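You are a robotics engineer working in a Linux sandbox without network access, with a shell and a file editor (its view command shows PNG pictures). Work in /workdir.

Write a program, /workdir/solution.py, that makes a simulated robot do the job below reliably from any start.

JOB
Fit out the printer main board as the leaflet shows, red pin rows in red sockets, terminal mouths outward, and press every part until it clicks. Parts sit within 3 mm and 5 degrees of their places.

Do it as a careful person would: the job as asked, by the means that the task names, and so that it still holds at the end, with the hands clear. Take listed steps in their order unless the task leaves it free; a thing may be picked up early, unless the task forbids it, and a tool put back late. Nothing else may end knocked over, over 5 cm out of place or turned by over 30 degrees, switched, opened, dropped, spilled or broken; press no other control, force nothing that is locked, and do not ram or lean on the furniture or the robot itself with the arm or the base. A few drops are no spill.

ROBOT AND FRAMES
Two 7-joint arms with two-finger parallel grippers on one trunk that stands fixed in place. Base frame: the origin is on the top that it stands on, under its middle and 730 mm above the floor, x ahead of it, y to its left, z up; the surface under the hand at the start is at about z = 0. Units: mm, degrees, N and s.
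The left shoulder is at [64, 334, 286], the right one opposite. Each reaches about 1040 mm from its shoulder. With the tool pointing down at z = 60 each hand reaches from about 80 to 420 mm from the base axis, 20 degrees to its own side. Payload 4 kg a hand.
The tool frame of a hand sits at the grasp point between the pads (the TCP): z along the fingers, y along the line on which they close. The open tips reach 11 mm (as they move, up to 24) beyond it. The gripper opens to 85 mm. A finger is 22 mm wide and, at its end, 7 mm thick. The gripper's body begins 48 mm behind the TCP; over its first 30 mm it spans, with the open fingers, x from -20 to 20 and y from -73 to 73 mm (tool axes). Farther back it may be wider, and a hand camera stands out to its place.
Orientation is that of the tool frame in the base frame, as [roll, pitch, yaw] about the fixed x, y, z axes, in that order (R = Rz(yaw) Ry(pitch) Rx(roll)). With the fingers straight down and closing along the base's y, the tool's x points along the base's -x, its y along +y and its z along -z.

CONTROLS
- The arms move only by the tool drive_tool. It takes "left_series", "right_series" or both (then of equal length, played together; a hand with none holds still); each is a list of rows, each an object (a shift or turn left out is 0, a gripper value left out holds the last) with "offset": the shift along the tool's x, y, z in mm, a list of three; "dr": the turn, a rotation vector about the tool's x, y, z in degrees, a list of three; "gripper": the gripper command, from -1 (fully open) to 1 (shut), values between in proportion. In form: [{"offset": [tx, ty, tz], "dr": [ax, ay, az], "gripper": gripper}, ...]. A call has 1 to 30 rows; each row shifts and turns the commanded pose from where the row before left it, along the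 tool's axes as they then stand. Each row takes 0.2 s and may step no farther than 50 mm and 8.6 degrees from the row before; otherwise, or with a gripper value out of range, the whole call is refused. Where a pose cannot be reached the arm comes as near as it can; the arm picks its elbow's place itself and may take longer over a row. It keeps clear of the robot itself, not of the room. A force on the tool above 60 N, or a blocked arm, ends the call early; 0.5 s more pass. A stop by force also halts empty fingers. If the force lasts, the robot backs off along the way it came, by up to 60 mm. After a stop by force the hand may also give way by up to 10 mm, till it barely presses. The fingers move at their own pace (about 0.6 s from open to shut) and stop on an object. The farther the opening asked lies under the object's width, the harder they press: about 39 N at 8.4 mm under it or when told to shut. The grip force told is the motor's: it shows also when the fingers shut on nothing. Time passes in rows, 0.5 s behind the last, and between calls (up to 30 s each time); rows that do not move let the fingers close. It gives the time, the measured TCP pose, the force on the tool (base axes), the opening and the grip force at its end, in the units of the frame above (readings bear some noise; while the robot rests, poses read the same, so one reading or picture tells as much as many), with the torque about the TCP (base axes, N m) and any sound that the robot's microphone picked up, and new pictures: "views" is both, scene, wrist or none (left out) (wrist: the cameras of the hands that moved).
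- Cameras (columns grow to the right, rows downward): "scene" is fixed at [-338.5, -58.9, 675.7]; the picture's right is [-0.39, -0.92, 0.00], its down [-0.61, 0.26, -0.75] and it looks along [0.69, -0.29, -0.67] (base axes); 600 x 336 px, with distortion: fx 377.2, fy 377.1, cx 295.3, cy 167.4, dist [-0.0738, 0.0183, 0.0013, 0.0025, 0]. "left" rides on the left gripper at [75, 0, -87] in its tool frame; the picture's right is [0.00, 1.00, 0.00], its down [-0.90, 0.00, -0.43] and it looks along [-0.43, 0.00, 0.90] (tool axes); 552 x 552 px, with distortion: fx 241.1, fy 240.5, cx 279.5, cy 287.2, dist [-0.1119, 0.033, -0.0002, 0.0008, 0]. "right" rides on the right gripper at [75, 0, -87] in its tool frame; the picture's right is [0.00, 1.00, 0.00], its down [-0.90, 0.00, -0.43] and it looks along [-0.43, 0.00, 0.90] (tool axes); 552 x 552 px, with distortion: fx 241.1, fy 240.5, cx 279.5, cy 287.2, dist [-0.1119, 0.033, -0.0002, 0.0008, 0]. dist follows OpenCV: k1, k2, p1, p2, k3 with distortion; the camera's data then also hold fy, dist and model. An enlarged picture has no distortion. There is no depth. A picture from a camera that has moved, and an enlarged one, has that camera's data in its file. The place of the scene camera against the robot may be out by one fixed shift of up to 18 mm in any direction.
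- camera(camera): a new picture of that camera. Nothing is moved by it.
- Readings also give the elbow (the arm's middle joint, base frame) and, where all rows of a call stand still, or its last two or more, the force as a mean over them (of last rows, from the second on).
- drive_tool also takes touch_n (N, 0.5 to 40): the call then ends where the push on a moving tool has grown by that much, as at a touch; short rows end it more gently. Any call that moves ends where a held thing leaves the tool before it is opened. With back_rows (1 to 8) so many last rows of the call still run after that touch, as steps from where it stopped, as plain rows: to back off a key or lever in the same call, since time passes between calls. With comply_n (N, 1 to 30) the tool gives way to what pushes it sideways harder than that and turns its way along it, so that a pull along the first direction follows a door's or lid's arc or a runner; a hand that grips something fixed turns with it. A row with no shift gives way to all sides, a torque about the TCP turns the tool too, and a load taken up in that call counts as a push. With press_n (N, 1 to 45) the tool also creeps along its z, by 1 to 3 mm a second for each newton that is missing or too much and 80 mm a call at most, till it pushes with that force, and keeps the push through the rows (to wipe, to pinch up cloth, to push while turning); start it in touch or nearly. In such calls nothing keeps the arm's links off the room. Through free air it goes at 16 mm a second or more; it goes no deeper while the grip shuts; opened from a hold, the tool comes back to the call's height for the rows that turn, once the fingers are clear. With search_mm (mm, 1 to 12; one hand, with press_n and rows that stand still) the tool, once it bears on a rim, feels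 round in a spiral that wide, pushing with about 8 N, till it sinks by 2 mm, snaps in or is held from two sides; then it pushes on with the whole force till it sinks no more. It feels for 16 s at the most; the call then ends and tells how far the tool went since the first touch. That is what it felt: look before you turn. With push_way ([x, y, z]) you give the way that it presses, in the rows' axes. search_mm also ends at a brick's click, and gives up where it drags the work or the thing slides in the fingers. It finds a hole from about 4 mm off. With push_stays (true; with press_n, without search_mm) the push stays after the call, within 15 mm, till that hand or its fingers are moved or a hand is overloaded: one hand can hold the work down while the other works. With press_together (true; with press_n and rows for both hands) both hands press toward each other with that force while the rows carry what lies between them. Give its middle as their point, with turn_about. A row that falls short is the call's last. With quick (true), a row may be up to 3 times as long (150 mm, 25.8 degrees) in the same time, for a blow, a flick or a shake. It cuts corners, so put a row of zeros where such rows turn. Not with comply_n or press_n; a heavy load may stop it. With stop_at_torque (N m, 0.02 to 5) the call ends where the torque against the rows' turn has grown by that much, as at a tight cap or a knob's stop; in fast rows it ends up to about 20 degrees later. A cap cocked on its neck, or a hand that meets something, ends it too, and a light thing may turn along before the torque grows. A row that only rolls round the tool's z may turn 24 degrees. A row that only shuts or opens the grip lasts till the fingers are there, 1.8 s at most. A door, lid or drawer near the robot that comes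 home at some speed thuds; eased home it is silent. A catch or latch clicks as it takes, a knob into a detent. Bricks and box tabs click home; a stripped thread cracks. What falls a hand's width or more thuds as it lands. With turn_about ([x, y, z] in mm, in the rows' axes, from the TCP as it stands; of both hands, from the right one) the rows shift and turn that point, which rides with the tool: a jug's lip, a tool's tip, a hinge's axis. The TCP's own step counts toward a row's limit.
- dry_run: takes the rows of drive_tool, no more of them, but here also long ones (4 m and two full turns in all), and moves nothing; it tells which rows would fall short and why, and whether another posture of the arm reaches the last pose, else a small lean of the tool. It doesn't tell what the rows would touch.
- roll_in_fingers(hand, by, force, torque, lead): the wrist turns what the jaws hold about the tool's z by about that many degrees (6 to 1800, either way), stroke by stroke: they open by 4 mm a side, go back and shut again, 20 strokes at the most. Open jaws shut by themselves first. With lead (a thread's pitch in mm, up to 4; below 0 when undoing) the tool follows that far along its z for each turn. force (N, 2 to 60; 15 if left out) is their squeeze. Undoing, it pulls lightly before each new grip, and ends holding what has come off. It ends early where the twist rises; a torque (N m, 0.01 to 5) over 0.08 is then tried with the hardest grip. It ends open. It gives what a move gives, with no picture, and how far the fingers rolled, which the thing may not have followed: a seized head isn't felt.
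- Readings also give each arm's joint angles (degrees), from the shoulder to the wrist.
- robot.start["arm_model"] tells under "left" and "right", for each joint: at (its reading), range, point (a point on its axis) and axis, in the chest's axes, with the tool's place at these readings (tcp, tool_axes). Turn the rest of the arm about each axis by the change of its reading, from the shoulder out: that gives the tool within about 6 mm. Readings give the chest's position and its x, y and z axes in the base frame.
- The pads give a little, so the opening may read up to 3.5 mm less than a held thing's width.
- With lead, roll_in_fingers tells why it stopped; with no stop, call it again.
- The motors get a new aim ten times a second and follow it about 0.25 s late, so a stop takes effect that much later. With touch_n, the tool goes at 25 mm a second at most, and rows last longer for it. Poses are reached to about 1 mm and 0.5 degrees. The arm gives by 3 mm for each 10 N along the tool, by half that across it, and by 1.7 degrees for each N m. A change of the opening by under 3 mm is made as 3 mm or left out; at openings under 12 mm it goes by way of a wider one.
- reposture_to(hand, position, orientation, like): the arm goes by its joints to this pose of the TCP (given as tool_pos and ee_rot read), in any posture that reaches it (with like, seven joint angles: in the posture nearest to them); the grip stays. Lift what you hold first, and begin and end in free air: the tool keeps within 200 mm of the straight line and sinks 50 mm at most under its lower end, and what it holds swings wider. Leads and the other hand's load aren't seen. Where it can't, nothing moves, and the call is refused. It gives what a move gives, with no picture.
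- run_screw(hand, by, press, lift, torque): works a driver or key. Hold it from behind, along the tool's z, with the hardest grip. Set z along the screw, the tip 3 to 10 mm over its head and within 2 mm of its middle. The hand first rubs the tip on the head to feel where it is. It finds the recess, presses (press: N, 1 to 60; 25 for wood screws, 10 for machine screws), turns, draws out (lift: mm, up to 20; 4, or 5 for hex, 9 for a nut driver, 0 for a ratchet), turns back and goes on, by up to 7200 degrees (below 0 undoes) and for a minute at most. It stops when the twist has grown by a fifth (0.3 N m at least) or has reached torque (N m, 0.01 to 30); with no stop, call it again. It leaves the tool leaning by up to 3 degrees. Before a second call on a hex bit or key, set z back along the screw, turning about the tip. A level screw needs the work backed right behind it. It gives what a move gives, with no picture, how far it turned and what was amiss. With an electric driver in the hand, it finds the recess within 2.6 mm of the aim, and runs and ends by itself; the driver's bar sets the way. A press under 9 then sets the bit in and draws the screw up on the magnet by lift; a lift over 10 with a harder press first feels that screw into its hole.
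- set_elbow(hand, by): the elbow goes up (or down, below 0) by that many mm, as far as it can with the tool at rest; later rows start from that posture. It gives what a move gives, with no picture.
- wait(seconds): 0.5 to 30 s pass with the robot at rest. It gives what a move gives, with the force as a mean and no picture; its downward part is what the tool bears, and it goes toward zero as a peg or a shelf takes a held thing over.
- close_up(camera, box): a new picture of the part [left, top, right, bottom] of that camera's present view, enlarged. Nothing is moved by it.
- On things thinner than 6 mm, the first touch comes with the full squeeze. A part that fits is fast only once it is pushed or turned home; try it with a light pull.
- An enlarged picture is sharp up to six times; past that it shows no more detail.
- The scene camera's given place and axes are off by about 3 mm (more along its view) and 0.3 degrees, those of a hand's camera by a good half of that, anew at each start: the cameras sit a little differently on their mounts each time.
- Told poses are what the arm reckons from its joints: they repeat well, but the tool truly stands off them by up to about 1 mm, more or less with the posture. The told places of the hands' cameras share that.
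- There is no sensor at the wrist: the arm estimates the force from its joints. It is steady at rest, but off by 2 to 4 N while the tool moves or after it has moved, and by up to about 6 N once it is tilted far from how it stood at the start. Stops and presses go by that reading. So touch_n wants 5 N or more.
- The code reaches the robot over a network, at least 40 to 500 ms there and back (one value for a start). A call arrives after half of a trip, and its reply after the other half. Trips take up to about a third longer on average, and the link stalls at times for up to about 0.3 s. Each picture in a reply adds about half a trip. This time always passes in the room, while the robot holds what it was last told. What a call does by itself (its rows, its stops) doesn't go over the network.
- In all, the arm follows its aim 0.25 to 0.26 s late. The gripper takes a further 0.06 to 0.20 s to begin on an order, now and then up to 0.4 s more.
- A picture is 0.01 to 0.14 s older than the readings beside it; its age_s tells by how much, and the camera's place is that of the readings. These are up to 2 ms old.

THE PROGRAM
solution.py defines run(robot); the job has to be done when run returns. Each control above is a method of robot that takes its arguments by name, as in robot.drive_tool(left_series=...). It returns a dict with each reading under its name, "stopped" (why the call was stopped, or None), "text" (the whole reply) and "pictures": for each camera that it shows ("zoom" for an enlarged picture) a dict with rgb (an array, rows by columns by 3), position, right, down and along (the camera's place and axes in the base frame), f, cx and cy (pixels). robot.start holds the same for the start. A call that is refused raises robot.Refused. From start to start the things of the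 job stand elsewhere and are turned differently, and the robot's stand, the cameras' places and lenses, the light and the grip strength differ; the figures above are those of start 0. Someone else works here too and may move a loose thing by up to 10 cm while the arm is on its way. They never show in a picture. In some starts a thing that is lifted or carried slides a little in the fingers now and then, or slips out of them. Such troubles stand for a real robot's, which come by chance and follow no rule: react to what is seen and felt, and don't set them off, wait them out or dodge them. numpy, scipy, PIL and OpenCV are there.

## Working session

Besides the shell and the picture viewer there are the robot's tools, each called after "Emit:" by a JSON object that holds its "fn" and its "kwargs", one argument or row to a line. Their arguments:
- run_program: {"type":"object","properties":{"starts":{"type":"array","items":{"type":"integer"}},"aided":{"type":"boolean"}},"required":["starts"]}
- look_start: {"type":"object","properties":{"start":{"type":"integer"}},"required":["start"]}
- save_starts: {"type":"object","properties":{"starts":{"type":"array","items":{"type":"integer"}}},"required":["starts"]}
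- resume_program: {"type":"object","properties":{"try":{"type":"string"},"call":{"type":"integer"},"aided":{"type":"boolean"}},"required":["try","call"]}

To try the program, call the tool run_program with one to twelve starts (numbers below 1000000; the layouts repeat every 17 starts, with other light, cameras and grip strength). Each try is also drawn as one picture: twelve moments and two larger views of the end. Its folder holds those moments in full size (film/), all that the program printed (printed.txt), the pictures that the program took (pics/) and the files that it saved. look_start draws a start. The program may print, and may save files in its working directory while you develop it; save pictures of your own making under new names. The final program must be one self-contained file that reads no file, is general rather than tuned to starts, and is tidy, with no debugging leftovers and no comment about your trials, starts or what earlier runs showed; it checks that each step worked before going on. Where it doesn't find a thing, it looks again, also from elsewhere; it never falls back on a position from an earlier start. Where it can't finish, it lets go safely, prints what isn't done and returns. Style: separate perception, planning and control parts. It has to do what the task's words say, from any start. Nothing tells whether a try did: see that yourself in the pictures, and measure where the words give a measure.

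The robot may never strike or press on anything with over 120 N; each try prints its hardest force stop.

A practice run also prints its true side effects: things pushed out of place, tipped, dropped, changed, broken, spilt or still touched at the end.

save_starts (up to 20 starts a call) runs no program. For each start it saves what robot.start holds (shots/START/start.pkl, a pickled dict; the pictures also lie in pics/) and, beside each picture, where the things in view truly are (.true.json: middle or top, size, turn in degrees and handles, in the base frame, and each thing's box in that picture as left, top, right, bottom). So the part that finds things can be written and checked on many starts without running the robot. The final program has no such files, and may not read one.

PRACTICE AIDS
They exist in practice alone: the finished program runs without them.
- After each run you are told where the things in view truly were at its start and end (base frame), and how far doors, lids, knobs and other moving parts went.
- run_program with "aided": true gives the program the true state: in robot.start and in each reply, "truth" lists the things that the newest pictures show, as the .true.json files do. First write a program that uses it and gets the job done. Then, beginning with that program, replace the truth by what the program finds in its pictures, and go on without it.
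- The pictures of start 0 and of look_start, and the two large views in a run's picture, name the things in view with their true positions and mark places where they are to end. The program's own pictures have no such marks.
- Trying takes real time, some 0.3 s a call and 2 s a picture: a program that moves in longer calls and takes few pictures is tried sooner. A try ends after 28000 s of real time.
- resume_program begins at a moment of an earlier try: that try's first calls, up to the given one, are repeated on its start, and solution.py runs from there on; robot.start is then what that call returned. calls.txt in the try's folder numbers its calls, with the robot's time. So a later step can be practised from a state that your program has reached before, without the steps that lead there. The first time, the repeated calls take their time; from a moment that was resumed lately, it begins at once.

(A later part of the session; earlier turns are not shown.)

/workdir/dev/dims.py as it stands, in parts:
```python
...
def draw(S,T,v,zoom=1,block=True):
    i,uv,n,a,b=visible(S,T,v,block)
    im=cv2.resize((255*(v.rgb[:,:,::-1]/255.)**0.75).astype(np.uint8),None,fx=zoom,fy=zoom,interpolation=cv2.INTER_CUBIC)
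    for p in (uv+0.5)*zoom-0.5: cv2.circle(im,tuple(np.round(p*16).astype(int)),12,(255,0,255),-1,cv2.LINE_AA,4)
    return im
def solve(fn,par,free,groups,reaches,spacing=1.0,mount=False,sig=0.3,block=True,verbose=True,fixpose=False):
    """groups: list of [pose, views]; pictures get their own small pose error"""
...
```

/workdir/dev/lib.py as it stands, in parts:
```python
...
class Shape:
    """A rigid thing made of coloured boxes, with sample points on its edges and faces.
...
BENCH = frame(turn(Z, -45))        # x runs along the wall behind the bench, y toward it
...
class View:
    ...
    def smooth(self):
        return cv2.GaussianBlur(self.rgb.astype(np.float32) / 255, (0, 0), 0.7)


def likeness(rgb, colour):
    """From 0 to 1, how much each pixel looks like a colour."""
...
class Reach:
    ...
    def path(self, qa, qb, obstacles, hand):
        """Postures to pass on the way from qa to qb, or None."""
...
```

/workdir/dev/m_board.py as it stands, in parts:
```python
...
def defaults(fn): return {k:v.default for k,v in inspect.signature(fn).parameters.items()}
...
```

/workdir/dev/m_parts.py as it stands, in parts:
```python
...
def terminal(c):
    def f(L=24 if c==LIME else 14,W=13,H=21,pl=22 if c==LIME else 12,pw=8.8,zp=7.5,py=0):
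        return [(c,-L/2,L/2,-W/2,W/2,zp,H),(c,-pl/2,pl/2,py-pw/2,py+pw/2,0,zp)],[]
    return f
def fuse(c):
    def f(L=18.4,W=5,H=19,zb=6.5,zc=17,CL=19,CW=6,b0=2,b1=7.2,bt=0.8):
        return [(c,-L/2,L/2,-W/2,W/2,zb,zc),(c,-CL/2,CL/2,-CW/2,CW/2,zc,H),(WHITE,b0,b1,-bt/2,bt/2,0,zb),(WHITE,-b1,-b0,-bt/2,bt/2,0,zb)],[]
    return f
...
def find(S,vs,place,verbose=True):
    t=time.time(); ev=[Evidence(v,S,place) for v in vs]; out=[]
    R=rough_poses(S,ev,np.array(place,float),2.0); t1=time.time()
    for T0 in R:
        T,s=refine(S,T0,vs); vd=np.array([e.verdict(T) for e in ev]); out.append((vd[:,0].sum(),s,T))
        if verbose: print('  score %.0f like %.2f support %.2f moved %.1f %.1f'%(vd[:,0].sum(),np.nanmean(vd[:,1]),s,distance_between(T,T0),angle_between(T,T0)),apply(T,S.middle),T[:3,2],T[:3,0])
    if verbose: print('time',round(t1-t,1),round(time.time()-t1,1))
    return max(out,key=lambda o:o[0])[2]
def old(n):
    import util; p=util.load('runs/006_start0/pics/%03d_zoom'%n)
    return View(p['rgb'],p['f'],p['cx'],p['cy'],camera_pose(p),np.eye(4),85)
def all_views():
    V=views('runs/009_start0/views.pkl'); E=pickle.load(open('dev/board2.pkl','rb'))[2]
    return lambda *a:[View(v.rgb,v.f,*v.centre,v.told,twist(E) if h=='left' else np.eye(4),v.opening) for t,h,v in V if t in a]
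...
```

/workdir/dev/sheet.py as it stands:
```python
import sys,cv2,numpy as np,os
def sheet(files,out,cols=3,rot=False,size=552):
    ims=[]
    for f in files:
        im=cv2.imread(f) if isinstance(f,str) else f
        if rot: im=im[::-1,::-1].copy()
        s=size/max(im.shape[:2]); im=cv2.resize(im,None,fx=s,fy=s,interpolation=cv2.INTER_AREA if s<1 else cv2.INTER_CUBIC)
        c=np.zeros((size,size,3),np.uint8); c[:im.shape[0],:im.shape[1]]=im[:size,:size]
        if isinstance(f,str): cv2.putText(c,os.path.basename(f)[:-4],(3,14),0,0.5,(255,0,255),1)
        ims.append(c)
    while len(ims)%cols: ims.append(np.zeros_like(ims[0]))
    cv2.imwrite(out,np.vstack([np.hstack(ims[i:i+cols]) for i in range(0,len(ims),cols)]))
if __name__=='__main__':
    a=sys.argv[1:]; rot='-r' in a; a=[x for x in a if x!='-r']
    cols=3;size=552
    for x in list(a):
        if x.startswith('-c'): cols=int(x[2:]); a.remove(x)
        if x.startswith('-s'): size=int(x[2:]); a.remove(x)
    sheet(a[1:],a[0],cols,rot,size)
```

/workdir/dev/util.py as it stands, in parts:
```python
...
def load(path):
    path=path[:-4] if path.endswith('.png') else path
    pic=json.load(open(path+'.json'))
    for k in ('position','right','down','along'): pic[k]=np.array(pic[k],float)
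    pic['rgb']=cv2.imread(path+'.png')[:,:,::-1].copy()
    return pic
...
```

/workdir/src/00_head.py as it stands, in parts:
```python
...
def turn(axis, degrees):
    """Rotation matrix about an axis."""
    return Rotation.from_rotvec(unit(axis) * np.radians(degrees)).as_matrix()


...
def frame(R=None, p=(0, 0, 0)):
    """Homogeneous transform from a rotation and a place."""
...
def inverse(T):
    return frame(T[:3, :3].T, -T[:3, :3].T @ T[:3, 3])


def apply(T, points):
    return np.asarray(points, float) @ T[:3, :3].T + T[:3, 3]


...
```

View /workdir/v/a.png

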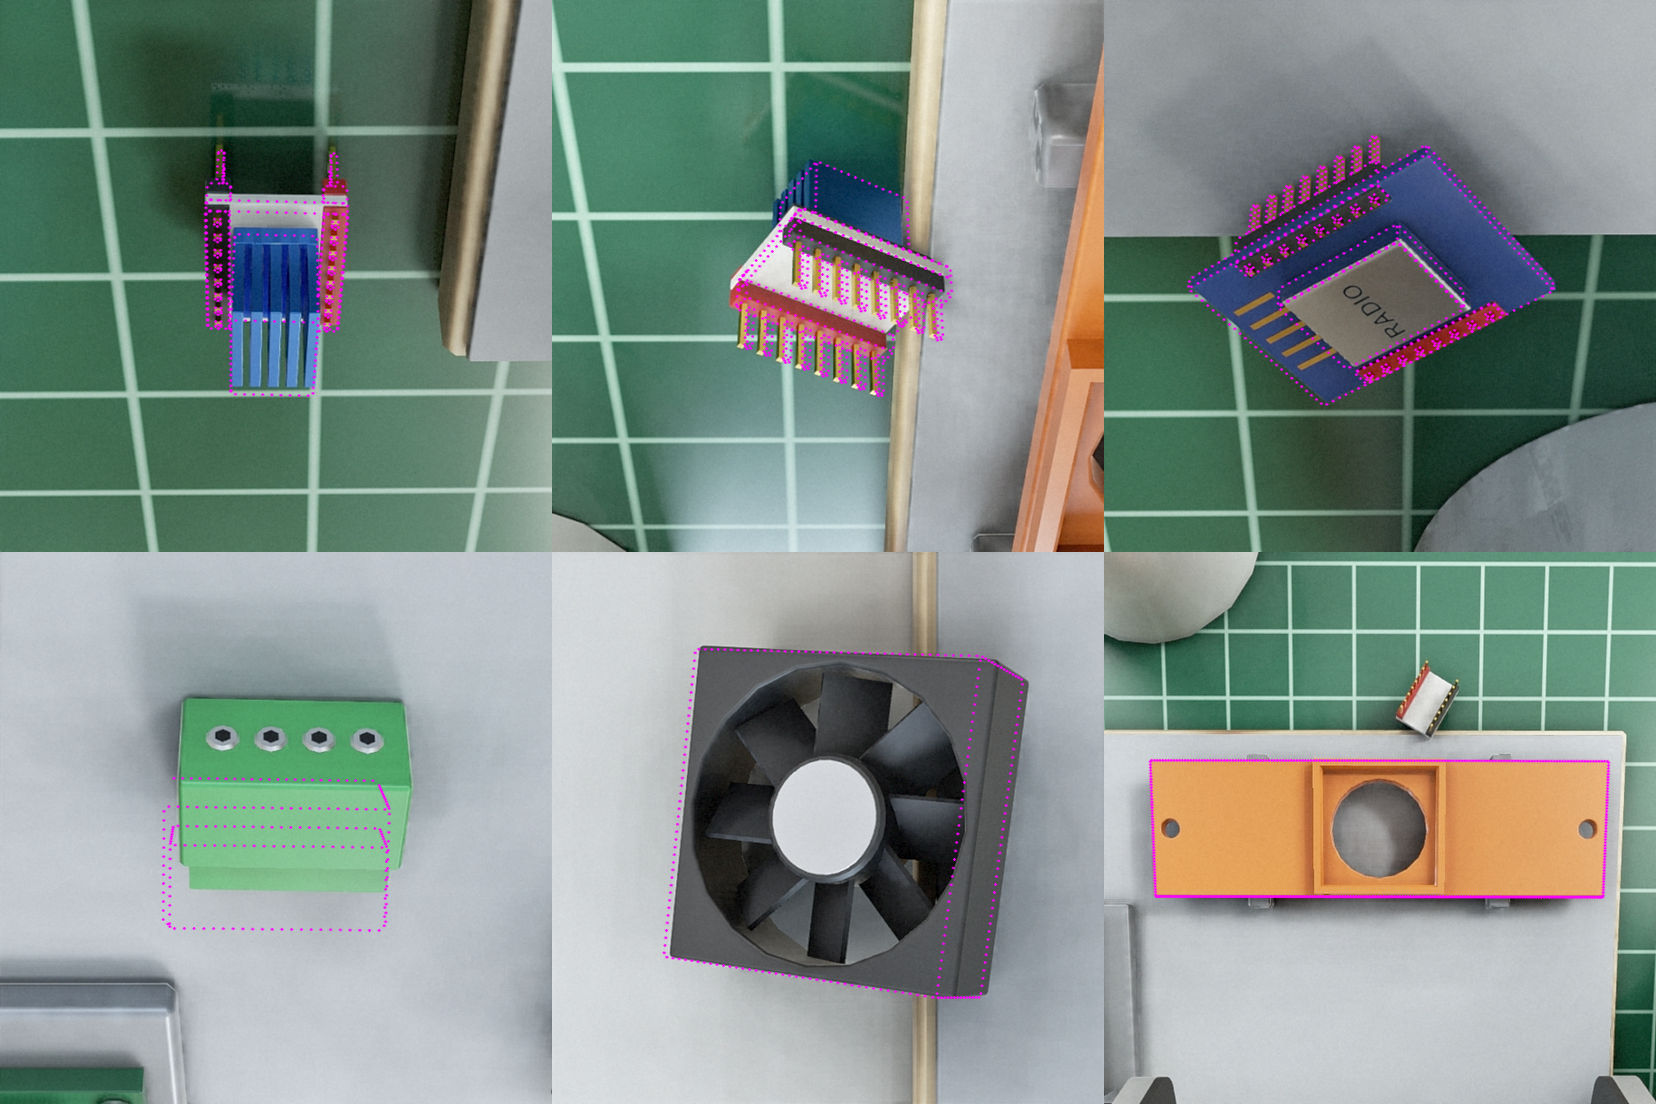

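```bash
cd /workdir; python3 dev/sheet.py v/a.png -c5 -s330 runs/006_start0/pics/0*_zoom.png; grep -h -A0 'close_up' runs/006_start0/calls.txt | cut -c1-70 | awk '{print $1,$4,$5,$6}' | tr '\n' ';'
```

```text
3 close_up  ;--   ;5 close_up  ;--   ;7 close_up  ;--   ;9 close_up  ;--   ;11 close_up  ;--   ;13 close_up  ;--   ;15 close_up  ;--   ;17 close_up  ;--   ;19 close_up  ;--   ;21 close_up  ;--   ;24 close_up  ;--   ;26 close_up  ;--   ;28 close_up  ;--   ;31 close_up  ;--   ;33 close_up  ;--   ;35 close_up  ;--   ;38 close_up  ;--   ;40 close_up  ;--   ;42 close_up  ;--   ;44 close_up  ;--   ;46 close_up  ;--   ;48 close_up  ;--   ;50 close_up  ;--   ;52 close_up  ;
```

View /workdir/v/a.png

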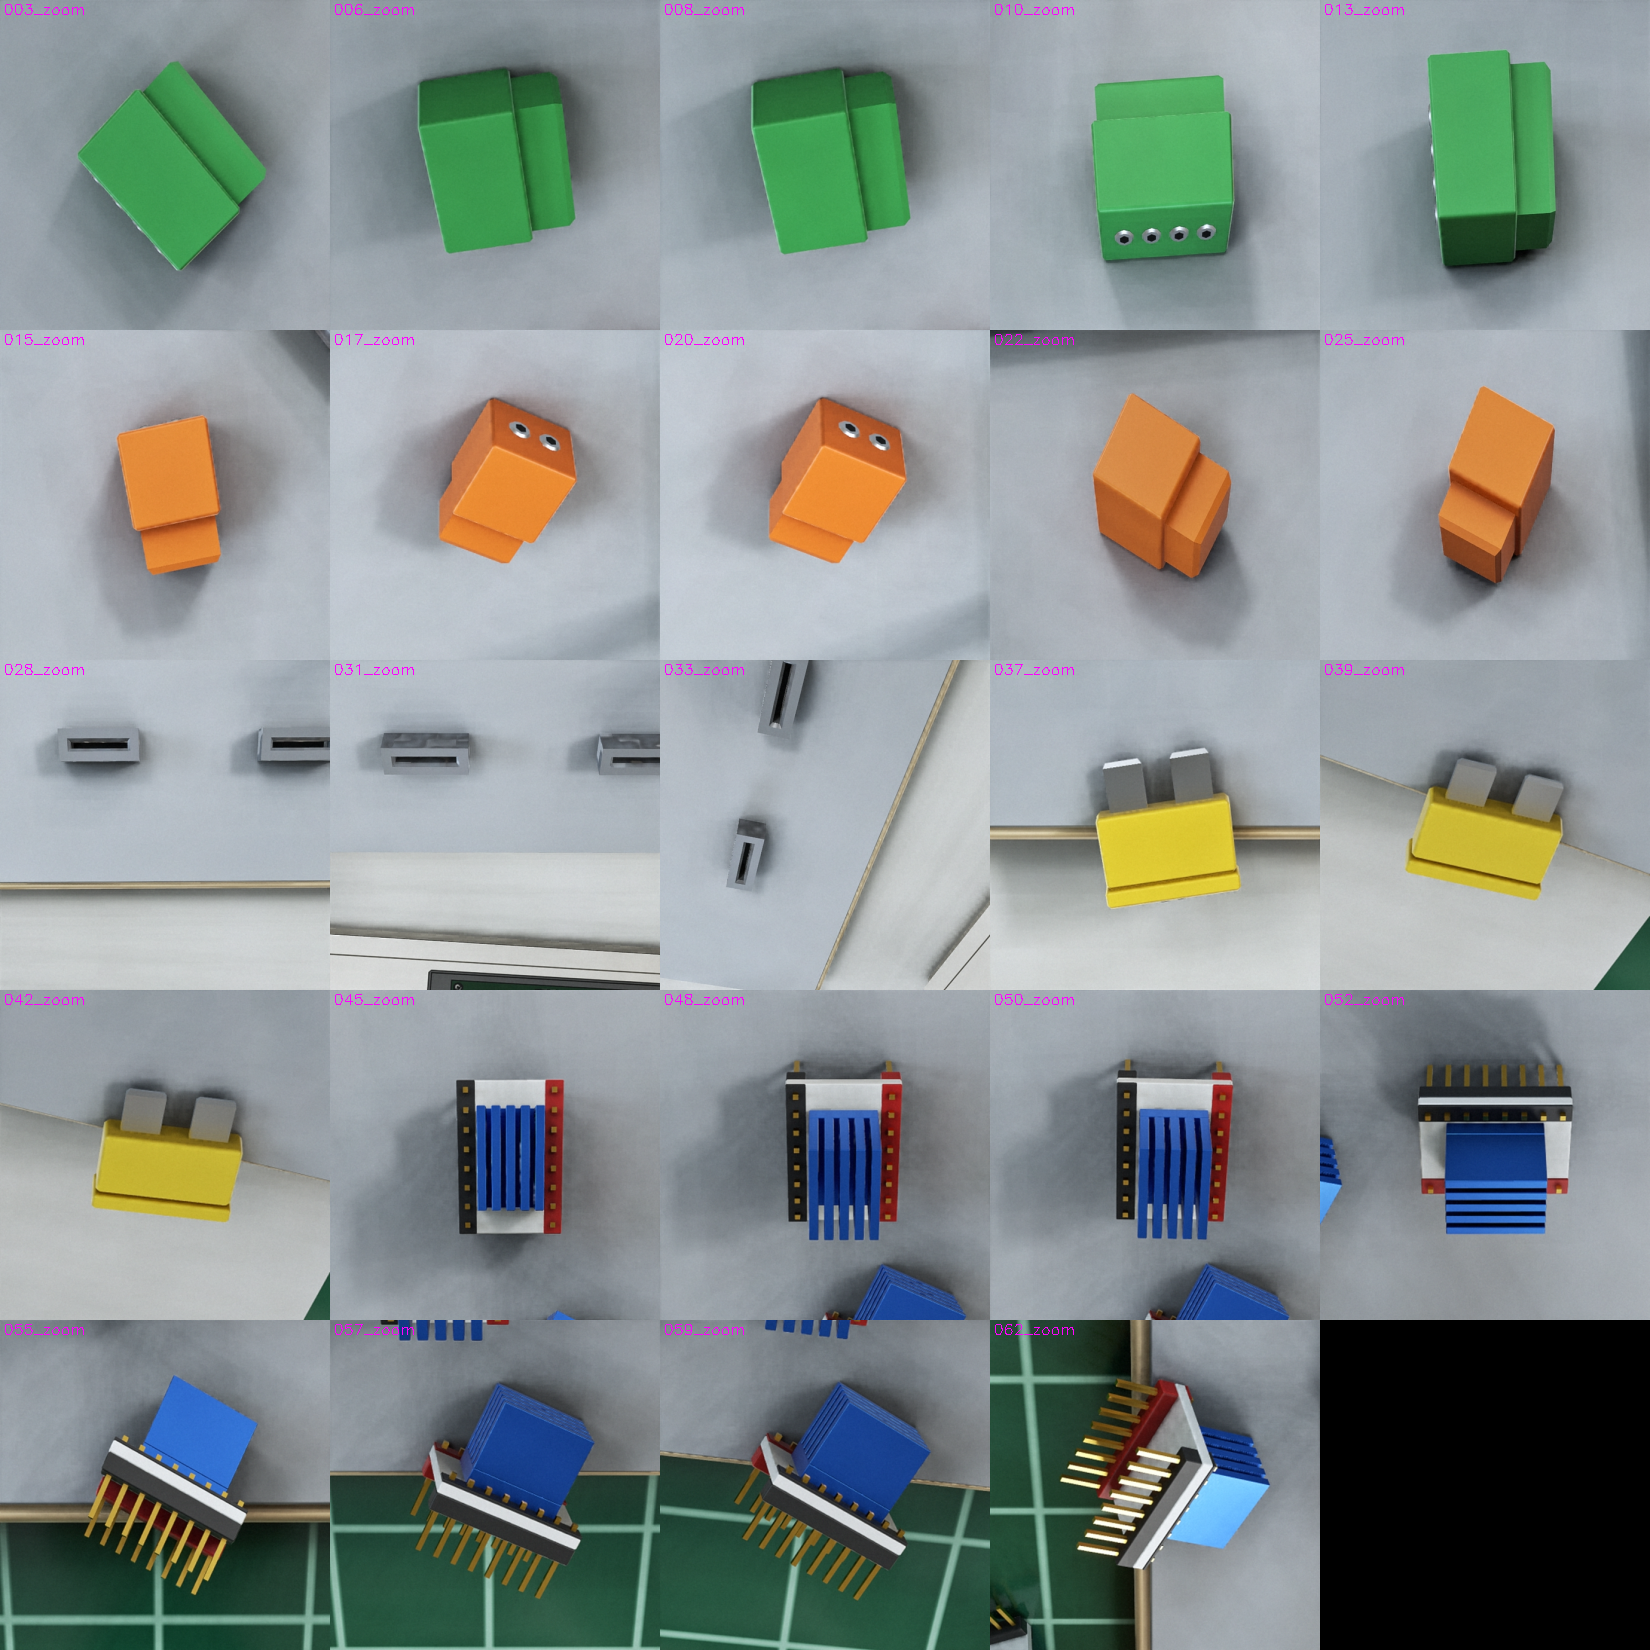

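```bash
cd /workdir; cat > dev/m_parts2.py <<'E'
from m_parts import *
G=all_views(); P=pickle.load(open('dev/poses.pkl','rb'))
def blob(vs,c):
    obs=[]
    for v in vs:
        m=likeness(v.smooth(),c)>0.5; n,lab,st,ce=cv2.connectedComponentsWithStats(m.astype(np.uint8)); k=1+np.argmax(st[1:,4]); obs.append((v,ce[k]))
    return tri(obs)[0]
ims=[]; res={}
def job(name,fn,groups,free,init={},show=(),re=[1.5,1.2,1,.7,.5,.35]):
    print('==',name); par={**defaults(fn),**init}; S=Shape(*fn(**par)); gs=[]
    for vs,p in groups:
        T=p if np.shape(p)==(4,4) else find(S,vs,blob(vs,p) if isinstance(p,int) else p,False); gs.append([T,vs])
    par,Ts,E,N,S=solve(fn,par,free.split(),gs,re,1.0,False,0.7)
    for g,k in show: ims.append(draw(S,Ts[g],gs[g][1][k]))
    res[name]=(par,Ts,[g[1] for g in gs])
job('driver',driver,[(G('driver_up'),P['driver_up']),(G('driver_down'),P['driver_down']),([old(n) for n in(45,48,52)],BLUE),([old(n) for n in(55,57,62)],BLUE)],'zh zp zt W L hw hl stub sw sl H',dict(zt=10.0,H=21.6,sl=12.6),[(0,2),(3,0)])
job('radio',radio,[(G('radio'),P['radio'])],'zh zp zt W L cw cl H cy dy',dict(cw=12.4),[(0,1)])
job('green',terminal(LIME),[(G('green')+[old(n) for n in(3,6,10,13)],LIME)],'L W pl pw zp H py',{},[(0,4)])
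job('orange',terminal(ORANGE),[([old(n) for n in(15,17,22,25)],ORANGE)],'L W pl pw zp H py',{},[(0,2)])
job('fuse',fuse(YELLOW),[([old(n) for n in(37,39,42)],YELLOW)],'L W H zb zc CL CW b0 b1 bt',{},[(0,0),(0,1)])
job('fan',fan,[(G('fan'),(227,-395,15))],'L H',{},[(0,3)])
job('bridge',bridge,[(G('bridge'),frame(turn(Z,-45),(81.1,-179.6,22)))],'L W zp H P I',{},[(0,2)])
pickle.dump(res,open('dev/res.pkl','wb')); sheet(ims,'v/a.png',3)
E
python3 dev/m_parts2.py
```

```text
== driverTraceback (most recent call last):
  File "/workdir/dev/m_parts2.py", line 16, in <module>
    job('driver',driver,[(G('driver_up'),P['driver_up']),(G('driver_down'),P['driver_down']),([old(n) for n in(45,48,52)],BLUE),([old(n) for n in(55,57,62)],BLUE)],'zh zp zt W L hw hl stub sw sl H',dict(zt=10.0,H=21.6,sl=12.6),[(0,2),(3,0)])
    ~~~^^^^^^^^^^^^^^^^^^^^^^^^^^^^^^^^^^^^^^^^^^^^^^^^^^^^^^^^^^^^^^^^^^^^^^^^^^^^^^^^^^^^^^^^^^^^^^^^^^^^^^^^^^^^^^^^^^^^^^^^^^^^^^^^^^^^^^^^^^^^^^^^^^^^^^^^^^^^^^^^^^^^^^^^^^^^^^^^^^^^^^^^^^^^^^^^^^^^^^^^^^^^^^^^^^^^^^^^^^^^^^^^^^^^^^^^^^
  File "/workdir/dev/m_parts2.py", line 13, in job
    par,Ts,E,N,S=solve(fn,par,free.split(),gs,re,1.0,False,0.7)
                 ~~~~~^^^^^^^^^^^^^^^^^^^^^^^^^^^^^^^^^^^^^^^^^
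  File "/workdir/dev/dims.py", line 63, in solve
    sd=np.sqrt(np.diag(np.linalg.inv(r.jac.T@r.jac)))
                       ~~~~~~~~~~~~~^^^^^^^^^^^^^^^
    ainv = _umath_linalg.inv(a, signature=signature)
    raise LinAlgError("Singular matrix")
numpy.linalg.LinAlgError: Singular matrix
```

View /workdir/v/a.png

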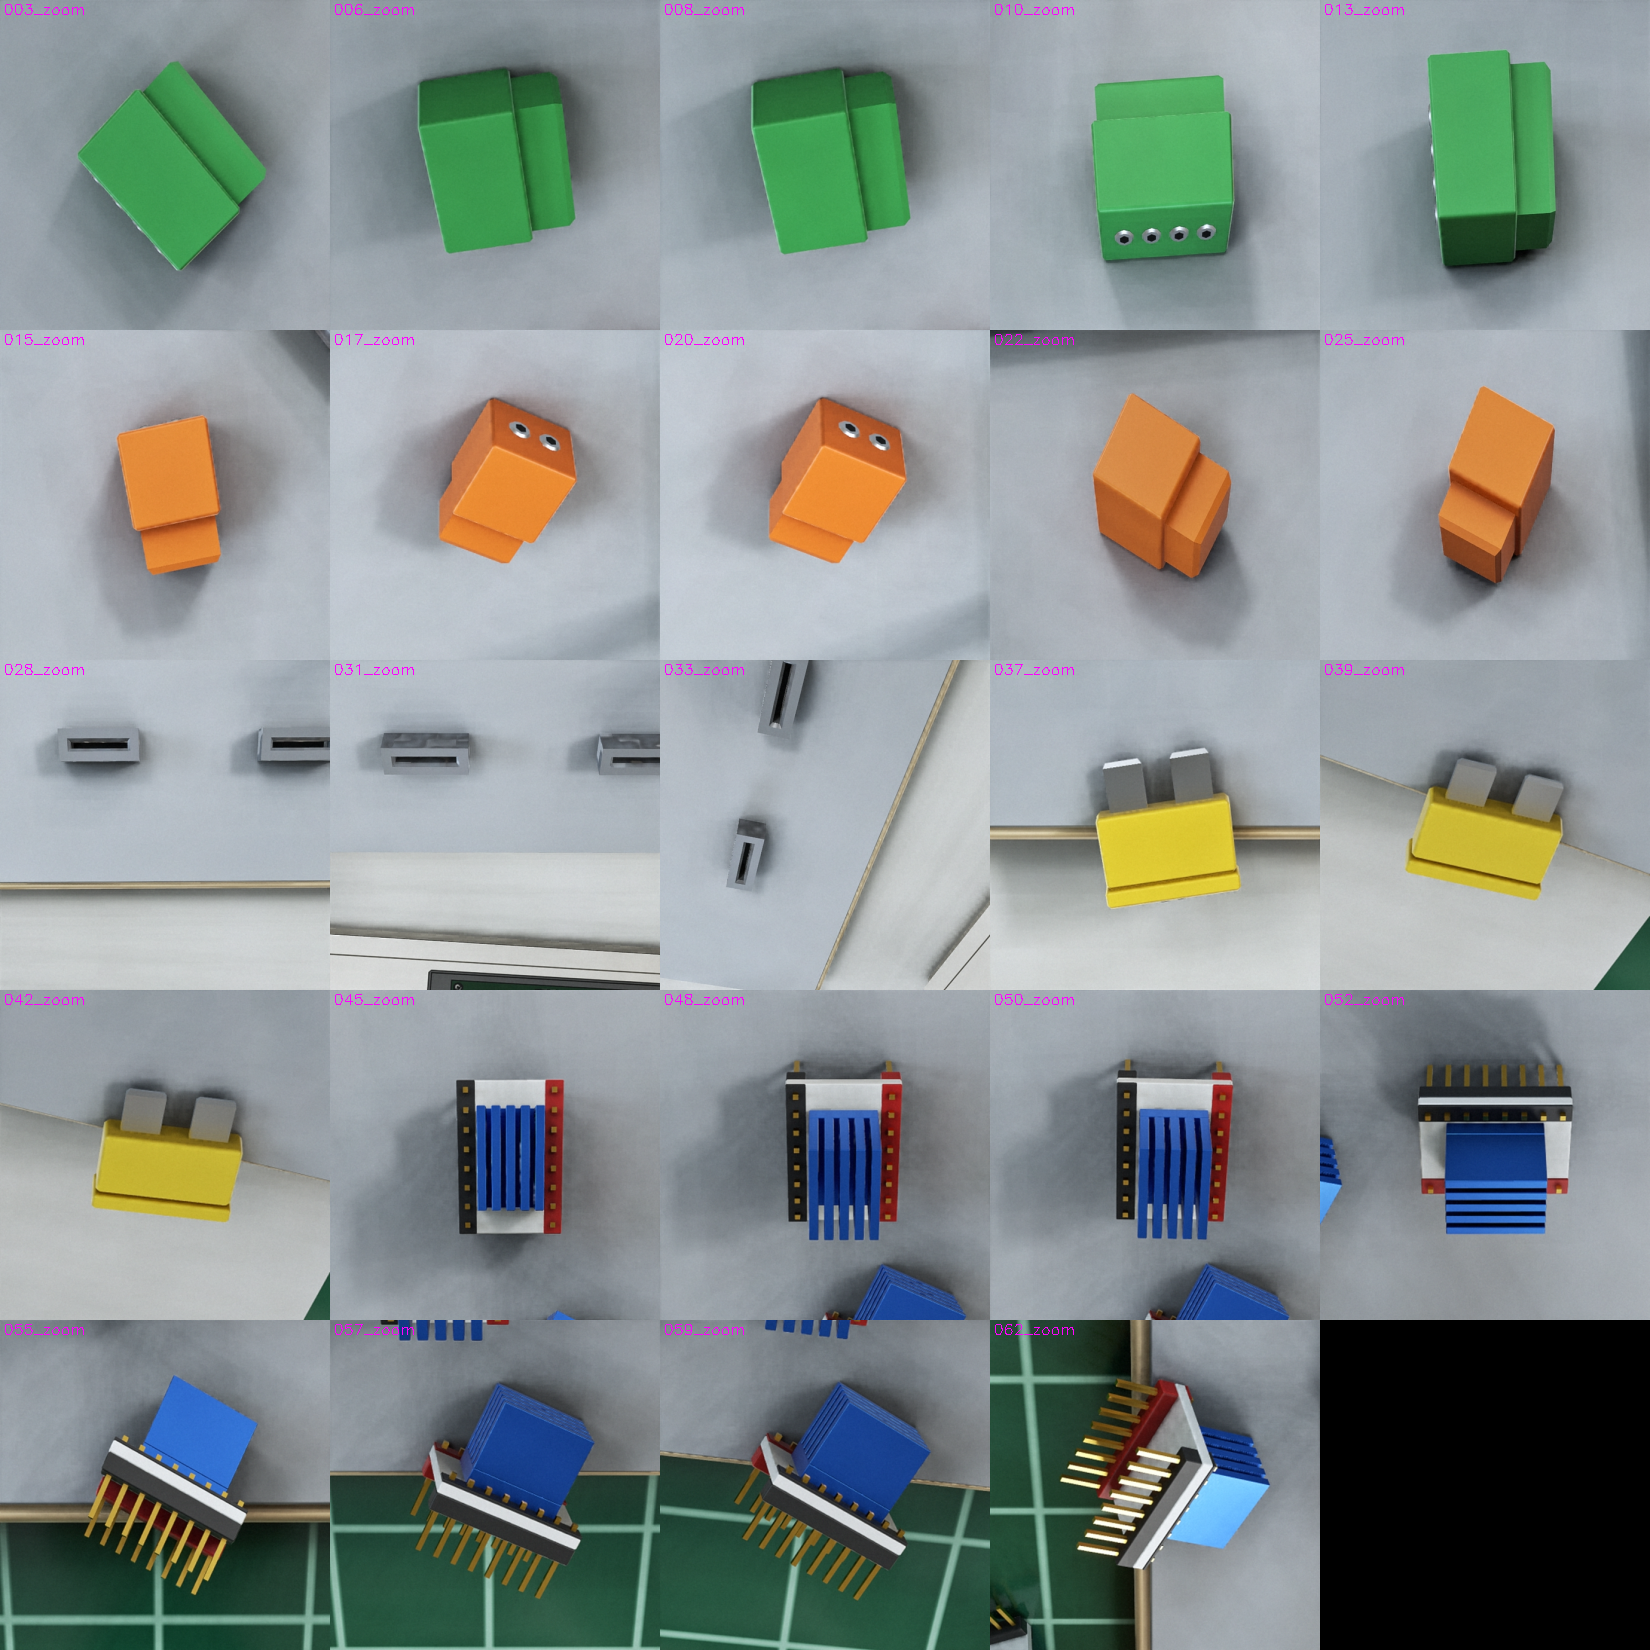

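```bash
cd /workdir; sed -i 's/np.linalg.inv(r.jac.T@r.jac)/np.linalg.pinv(r.jac.T@r.jac)/' dev/dims.py; export OMP_NUM_THREADS=1; python3 dev/m_parts2.py
```

```text
== driver
zh=6.10(0.06) zp=8.41(0.05) zt=10.01(0.05) W=15.29(0.04) L=20.30(0.04) hw=2.68(0.01) hl=20.39(0.03) stub=1.22(0.04) sw=9.40(0.03) sl=12.94(0.03) H=21.71(0.07)
med px [0.28, 0.33, 0.36, 0.32, 0.39, 1.23, 1.15, 1.64, 1.62, 1.45, 1.31]
pose [168.67  16.29   1.18] [ 0.12  0.04 43.23]
pose [  35.68 -201.04   22.55] [179.76  -0.18 104.57]
pose [ 208.47 -101.63   -1.58] [ 16.82   1.69 -45.09]
pose [216.58 -80.38  -5.19] [-4.05 13.41 20.38]
== radio
zh=6.14(0.12) zp=8.41(0.11) zt=10.21(0.10) W=25.56(0.05) L=33.78(0.06) cw=13.89(0.04) cl=16.87(0.04) H=13.09(0.11) cy=-0.54(0.03) dy=-0.04(0.03)
med px [0.33, 0.5, 0.42]
pose [105.45 -26.88  13.53] [ 0.14  0.39 -8.59]
== green
L=24.20(0.09) W=12.30(0.06) pl=22.52(0.08) pw=8.49(0.09) zp=7.04(0.03) H=21.08(0.08) py=-0.39(0.05)
med px [0.42, 0.45, 0.42, 0.39, 0.33, 0.35, 0.32]
pose [ 294.86 -377.36   18.05] [90.1  -0.12 43.37]
== orange
L=13.83(0.06) W=12.71(0.08) pl=12.01(0.06) pw=9.43(0.10) zp=6.79(0.04) H=20.44(0.09) py=-0.17(0.05)
med px [0.28, 0.47, 0.77, 0.77]
pose [ 348.05 -332.27   19.43] [ 90.54   0.35 -79.15]
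== fuse
L=19.01(0.19) W=-0.02(0.20) H=18.93(0.59) zb=6.82(0.59) zc=15.30(0.60) CL=18.94(0.19) CW=1.88(0.06) b0=1.90(1.00) b1=7.54(0.09) bt=0.03(0.21)
med px [0.35, 0.22, 0.23]
pose [ 336.04 -162.04   16.23] [-99.06  -0.54 143.6 ]
== fan
L=40.26(0.13) H=13.90(0.06)
med px [0.21, 0.21, 0.29, 0.5, 1.07, 0.23]
pose [ 229.35 -392.14    7.43] [-24.28  -3.29 127.93]
== bridge
L=164.00(0.63) W=47.91(0.19) zp=4.50(0.25) H=8.83(0.23) P=46.88(0.21) I=42.12(0.21)
med px [0.17, 0.15, 0.21, 0.27]
pose [  81.12 -179.5    21.88] [  0.07   0.08 -44.99]/workdir/dev/dims.py:63: RuntimeWarning: invalid value encountered in sqrt
  sd=np.sqrt(np.diag(np.linalg.pinv(r.jac.T@r.jac)))
```

```bash
cd /workdir; python3 - <<'E'
import sys; sys.path.insert(0,'/workdir/dev')
from vw import *
import json,glob
for s in range(17):
    st=pickle.load(open(f'shots/{s}/start.pkl','rb'))
    th={}
    for f in glob.glob(f'shots/{s}/pics/*.true.json'):
        for t in json.load(open(f))['things']: th[t['name'],tuple(t.get('centre',t.get('top')))]=t
    out=[]
    for (n,c),t in sorted(th.items()):
        u=apply(inverse(BENCH),c)
        if 'leaflet' in n or 'board' in n: out.append('%s(%d,%d,%d)'%(n.split()[-1][:4],u[0],u[1],t['yaw']+45))
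    P=np.array([apply(inverse(BENCH),c) for (n,c) in th if 'board' not in n])
    print(s,' '.join(out),'parts u',P[:,0].min().round(),P[:,0].max().round(),'v',P[:,1].min().round(),P[:,1].max().round(),len(P),np.round(st['left_tool_pos']),np.round(st['right_tool_pos']),np.round(st['chest position']))
print(set(n for n,c in th))
sheet([f'shots/{s}/pics/000_{c}.png' for s in(6,13) for c in('scene','left','right')],'v/a.png',3)
E
```

```text
0 fuse(386,-96,-128) fuse(355,106,188) leaf(398,266,-5) boar(362,9,0) boar(349,0,0) parts u 94.0 487.0 v -120.0 136.0 10 [454. -76. 359.] [ 378. -573.  351.] [ -0.   0. 286.]
1 fuse(510,45,-89) fuse(493,135,14) leaf(330,263,-5) boar(362,9,0) boar(350,0,0) parts u 121.0 483.0 v -100.0 123.0 10 [372. -54. 271.] [ 507. -545.  269.] [  0.   0. 286.]
2 fuse(458,-132,83) fuse(513,69,-78) leaf(364,253,-3) boar(362,9,0) boar(350,0,0) parts u 162.0 459.0 v -115.0 129.0 10 [375. -28. 336.] [ 499. -552.  278.] [ -0.  -0. 286.]
3 fuse(394,-66,-86) fuse(357,94,-5) leaf(427,233,3) boar(362,9,0) boar(349,0,0) parts u 80.0 521.0 v -153.0 128.0 10 [457. -54. 252.] [ 458. -546.  257.] [  0.   0. 286.]
4 fuse(465,14,105) fuse(502,71,-18) leaf(363,254,2) boar(350,12,-1) parts u 78.0 491.0 v -124.0 146.0 10 [542. -40. 305.] [ 403. -480.  351.] [ -0.  -0. 286.]
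5 fuse(522,-140,25) fuse(512,-58,131) leaf(354,253,3) boar(362,9,0) boar(350,0,0) parts u 64.0 498.0 v -141.0 107.0 10 [538. -79. 293.] [ 410. -494.  324.] [ -0.  -0. 286.]
6 fuse(363,121,161) fuse(531,32,-115) leaf(370,258,-4) boar(362,9,0) boar(349,0,0) parts u 172.0 486.0 v -116.0 103.0 9 [535. -95. 277.] [ 416. -470.  263.] [  0.  -0. 286.]
7 fuse(371,110,-33) fuse(509,20,160) leaf(345,270,7) boar(359,25,0) boar(346,15,0) parts u 78.0 437.0 v -146.0 107.0 9 [538. -76. 291.] [ 384. -495.  313.] [ -0.  -0. 286.]
8 fuse(415,-82,201) fuse(451,91,169) leaf(420,254,3) boar(362,9,0) boar(349,0,0) parts u 93.0 495.0 v -153.0 125.0 10 [539. -72. 290.] [ 434. -453.  284.] [ -0.   0. 286.]
9 fuse(365,-137,-53) fuse(463,-103,34) leaf(283,267,6) boar(362,9,0) parts u 104.0 534.0 v -96.0 138.0 10 [459. -11. 359.] [ 453. -555.  345.] [  0.  -0. 286.]
10 fuse(349,87,151) fuse(506,42,24) leaf(336,264,3) boar(362,9,0) boar(349,0,0) parts u 81.0 518.0 v -101.0 135.0 10 [376. -19. 270.] [ 446. -479.  326.] [  0.  -0. 286.]
11 fuse(325,-36,76) fuse(416,-123,-113) leaf(394,251,0) boar(334,60,178) boar(350,0,0) parts u 76.0 475.0 v -146.0 127.0 10 [459. -17. 361.] [ 398. -449.  287.] [  0.   0. 286.]
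12 fuse(516,-139,142) fuse(465,-78,140) leaf(388,267,3) boar(362,9,0) boar(350,0,0) parts u 106.0 477.0 v -151.0 135.0 10 [459. -31. 359.] [ 398. -484.  294.] [ -0.   0. 286.]
13 fuse(394,-41,-57) fuse(398,54,6) leaf(356,240,-1) boar(484,-153,4) boar(350,4,0) parts u 108.0 469.0 v -127.0 125.0 9 [453. -76. 361.] [ 451. -466.  260.] [  0.   0. 286.]
14 fuse(369,-43,198) fuse(485,13,150) leaf(410,282,2) boar(372,48,0) boar(360,38,0) parts u 93.0 462.0 v -101.0 169.0 10 [374. -48. 265.] [ 398. -599.  360.] [  0.  -0. 286.]
15 fuse(521,-4,65) fuse(443,123,65) leaf(485,235,-1) boar(362,9,0) parts u 98.0 539.0 v -153.0 127.0 10 [542. -38. 290.] [ 432. -616.  312.] [ -0.  -0. 286.]
16 fuse(405,67,170) fuse(492,33,-9) leaf(380,246,0) boar(441,-154,179) parts u 66.0 543.0 v -70.0 130.0 10 [459. -26. 361.] [ 398. -557.  315.] [  0.  -0. 286.]
{'stepper driver', 'driver fan', 'fan bridge', 'main board leaflet', 'printer main board', 'board fuse', 'radio module', 'terminal block'}
```

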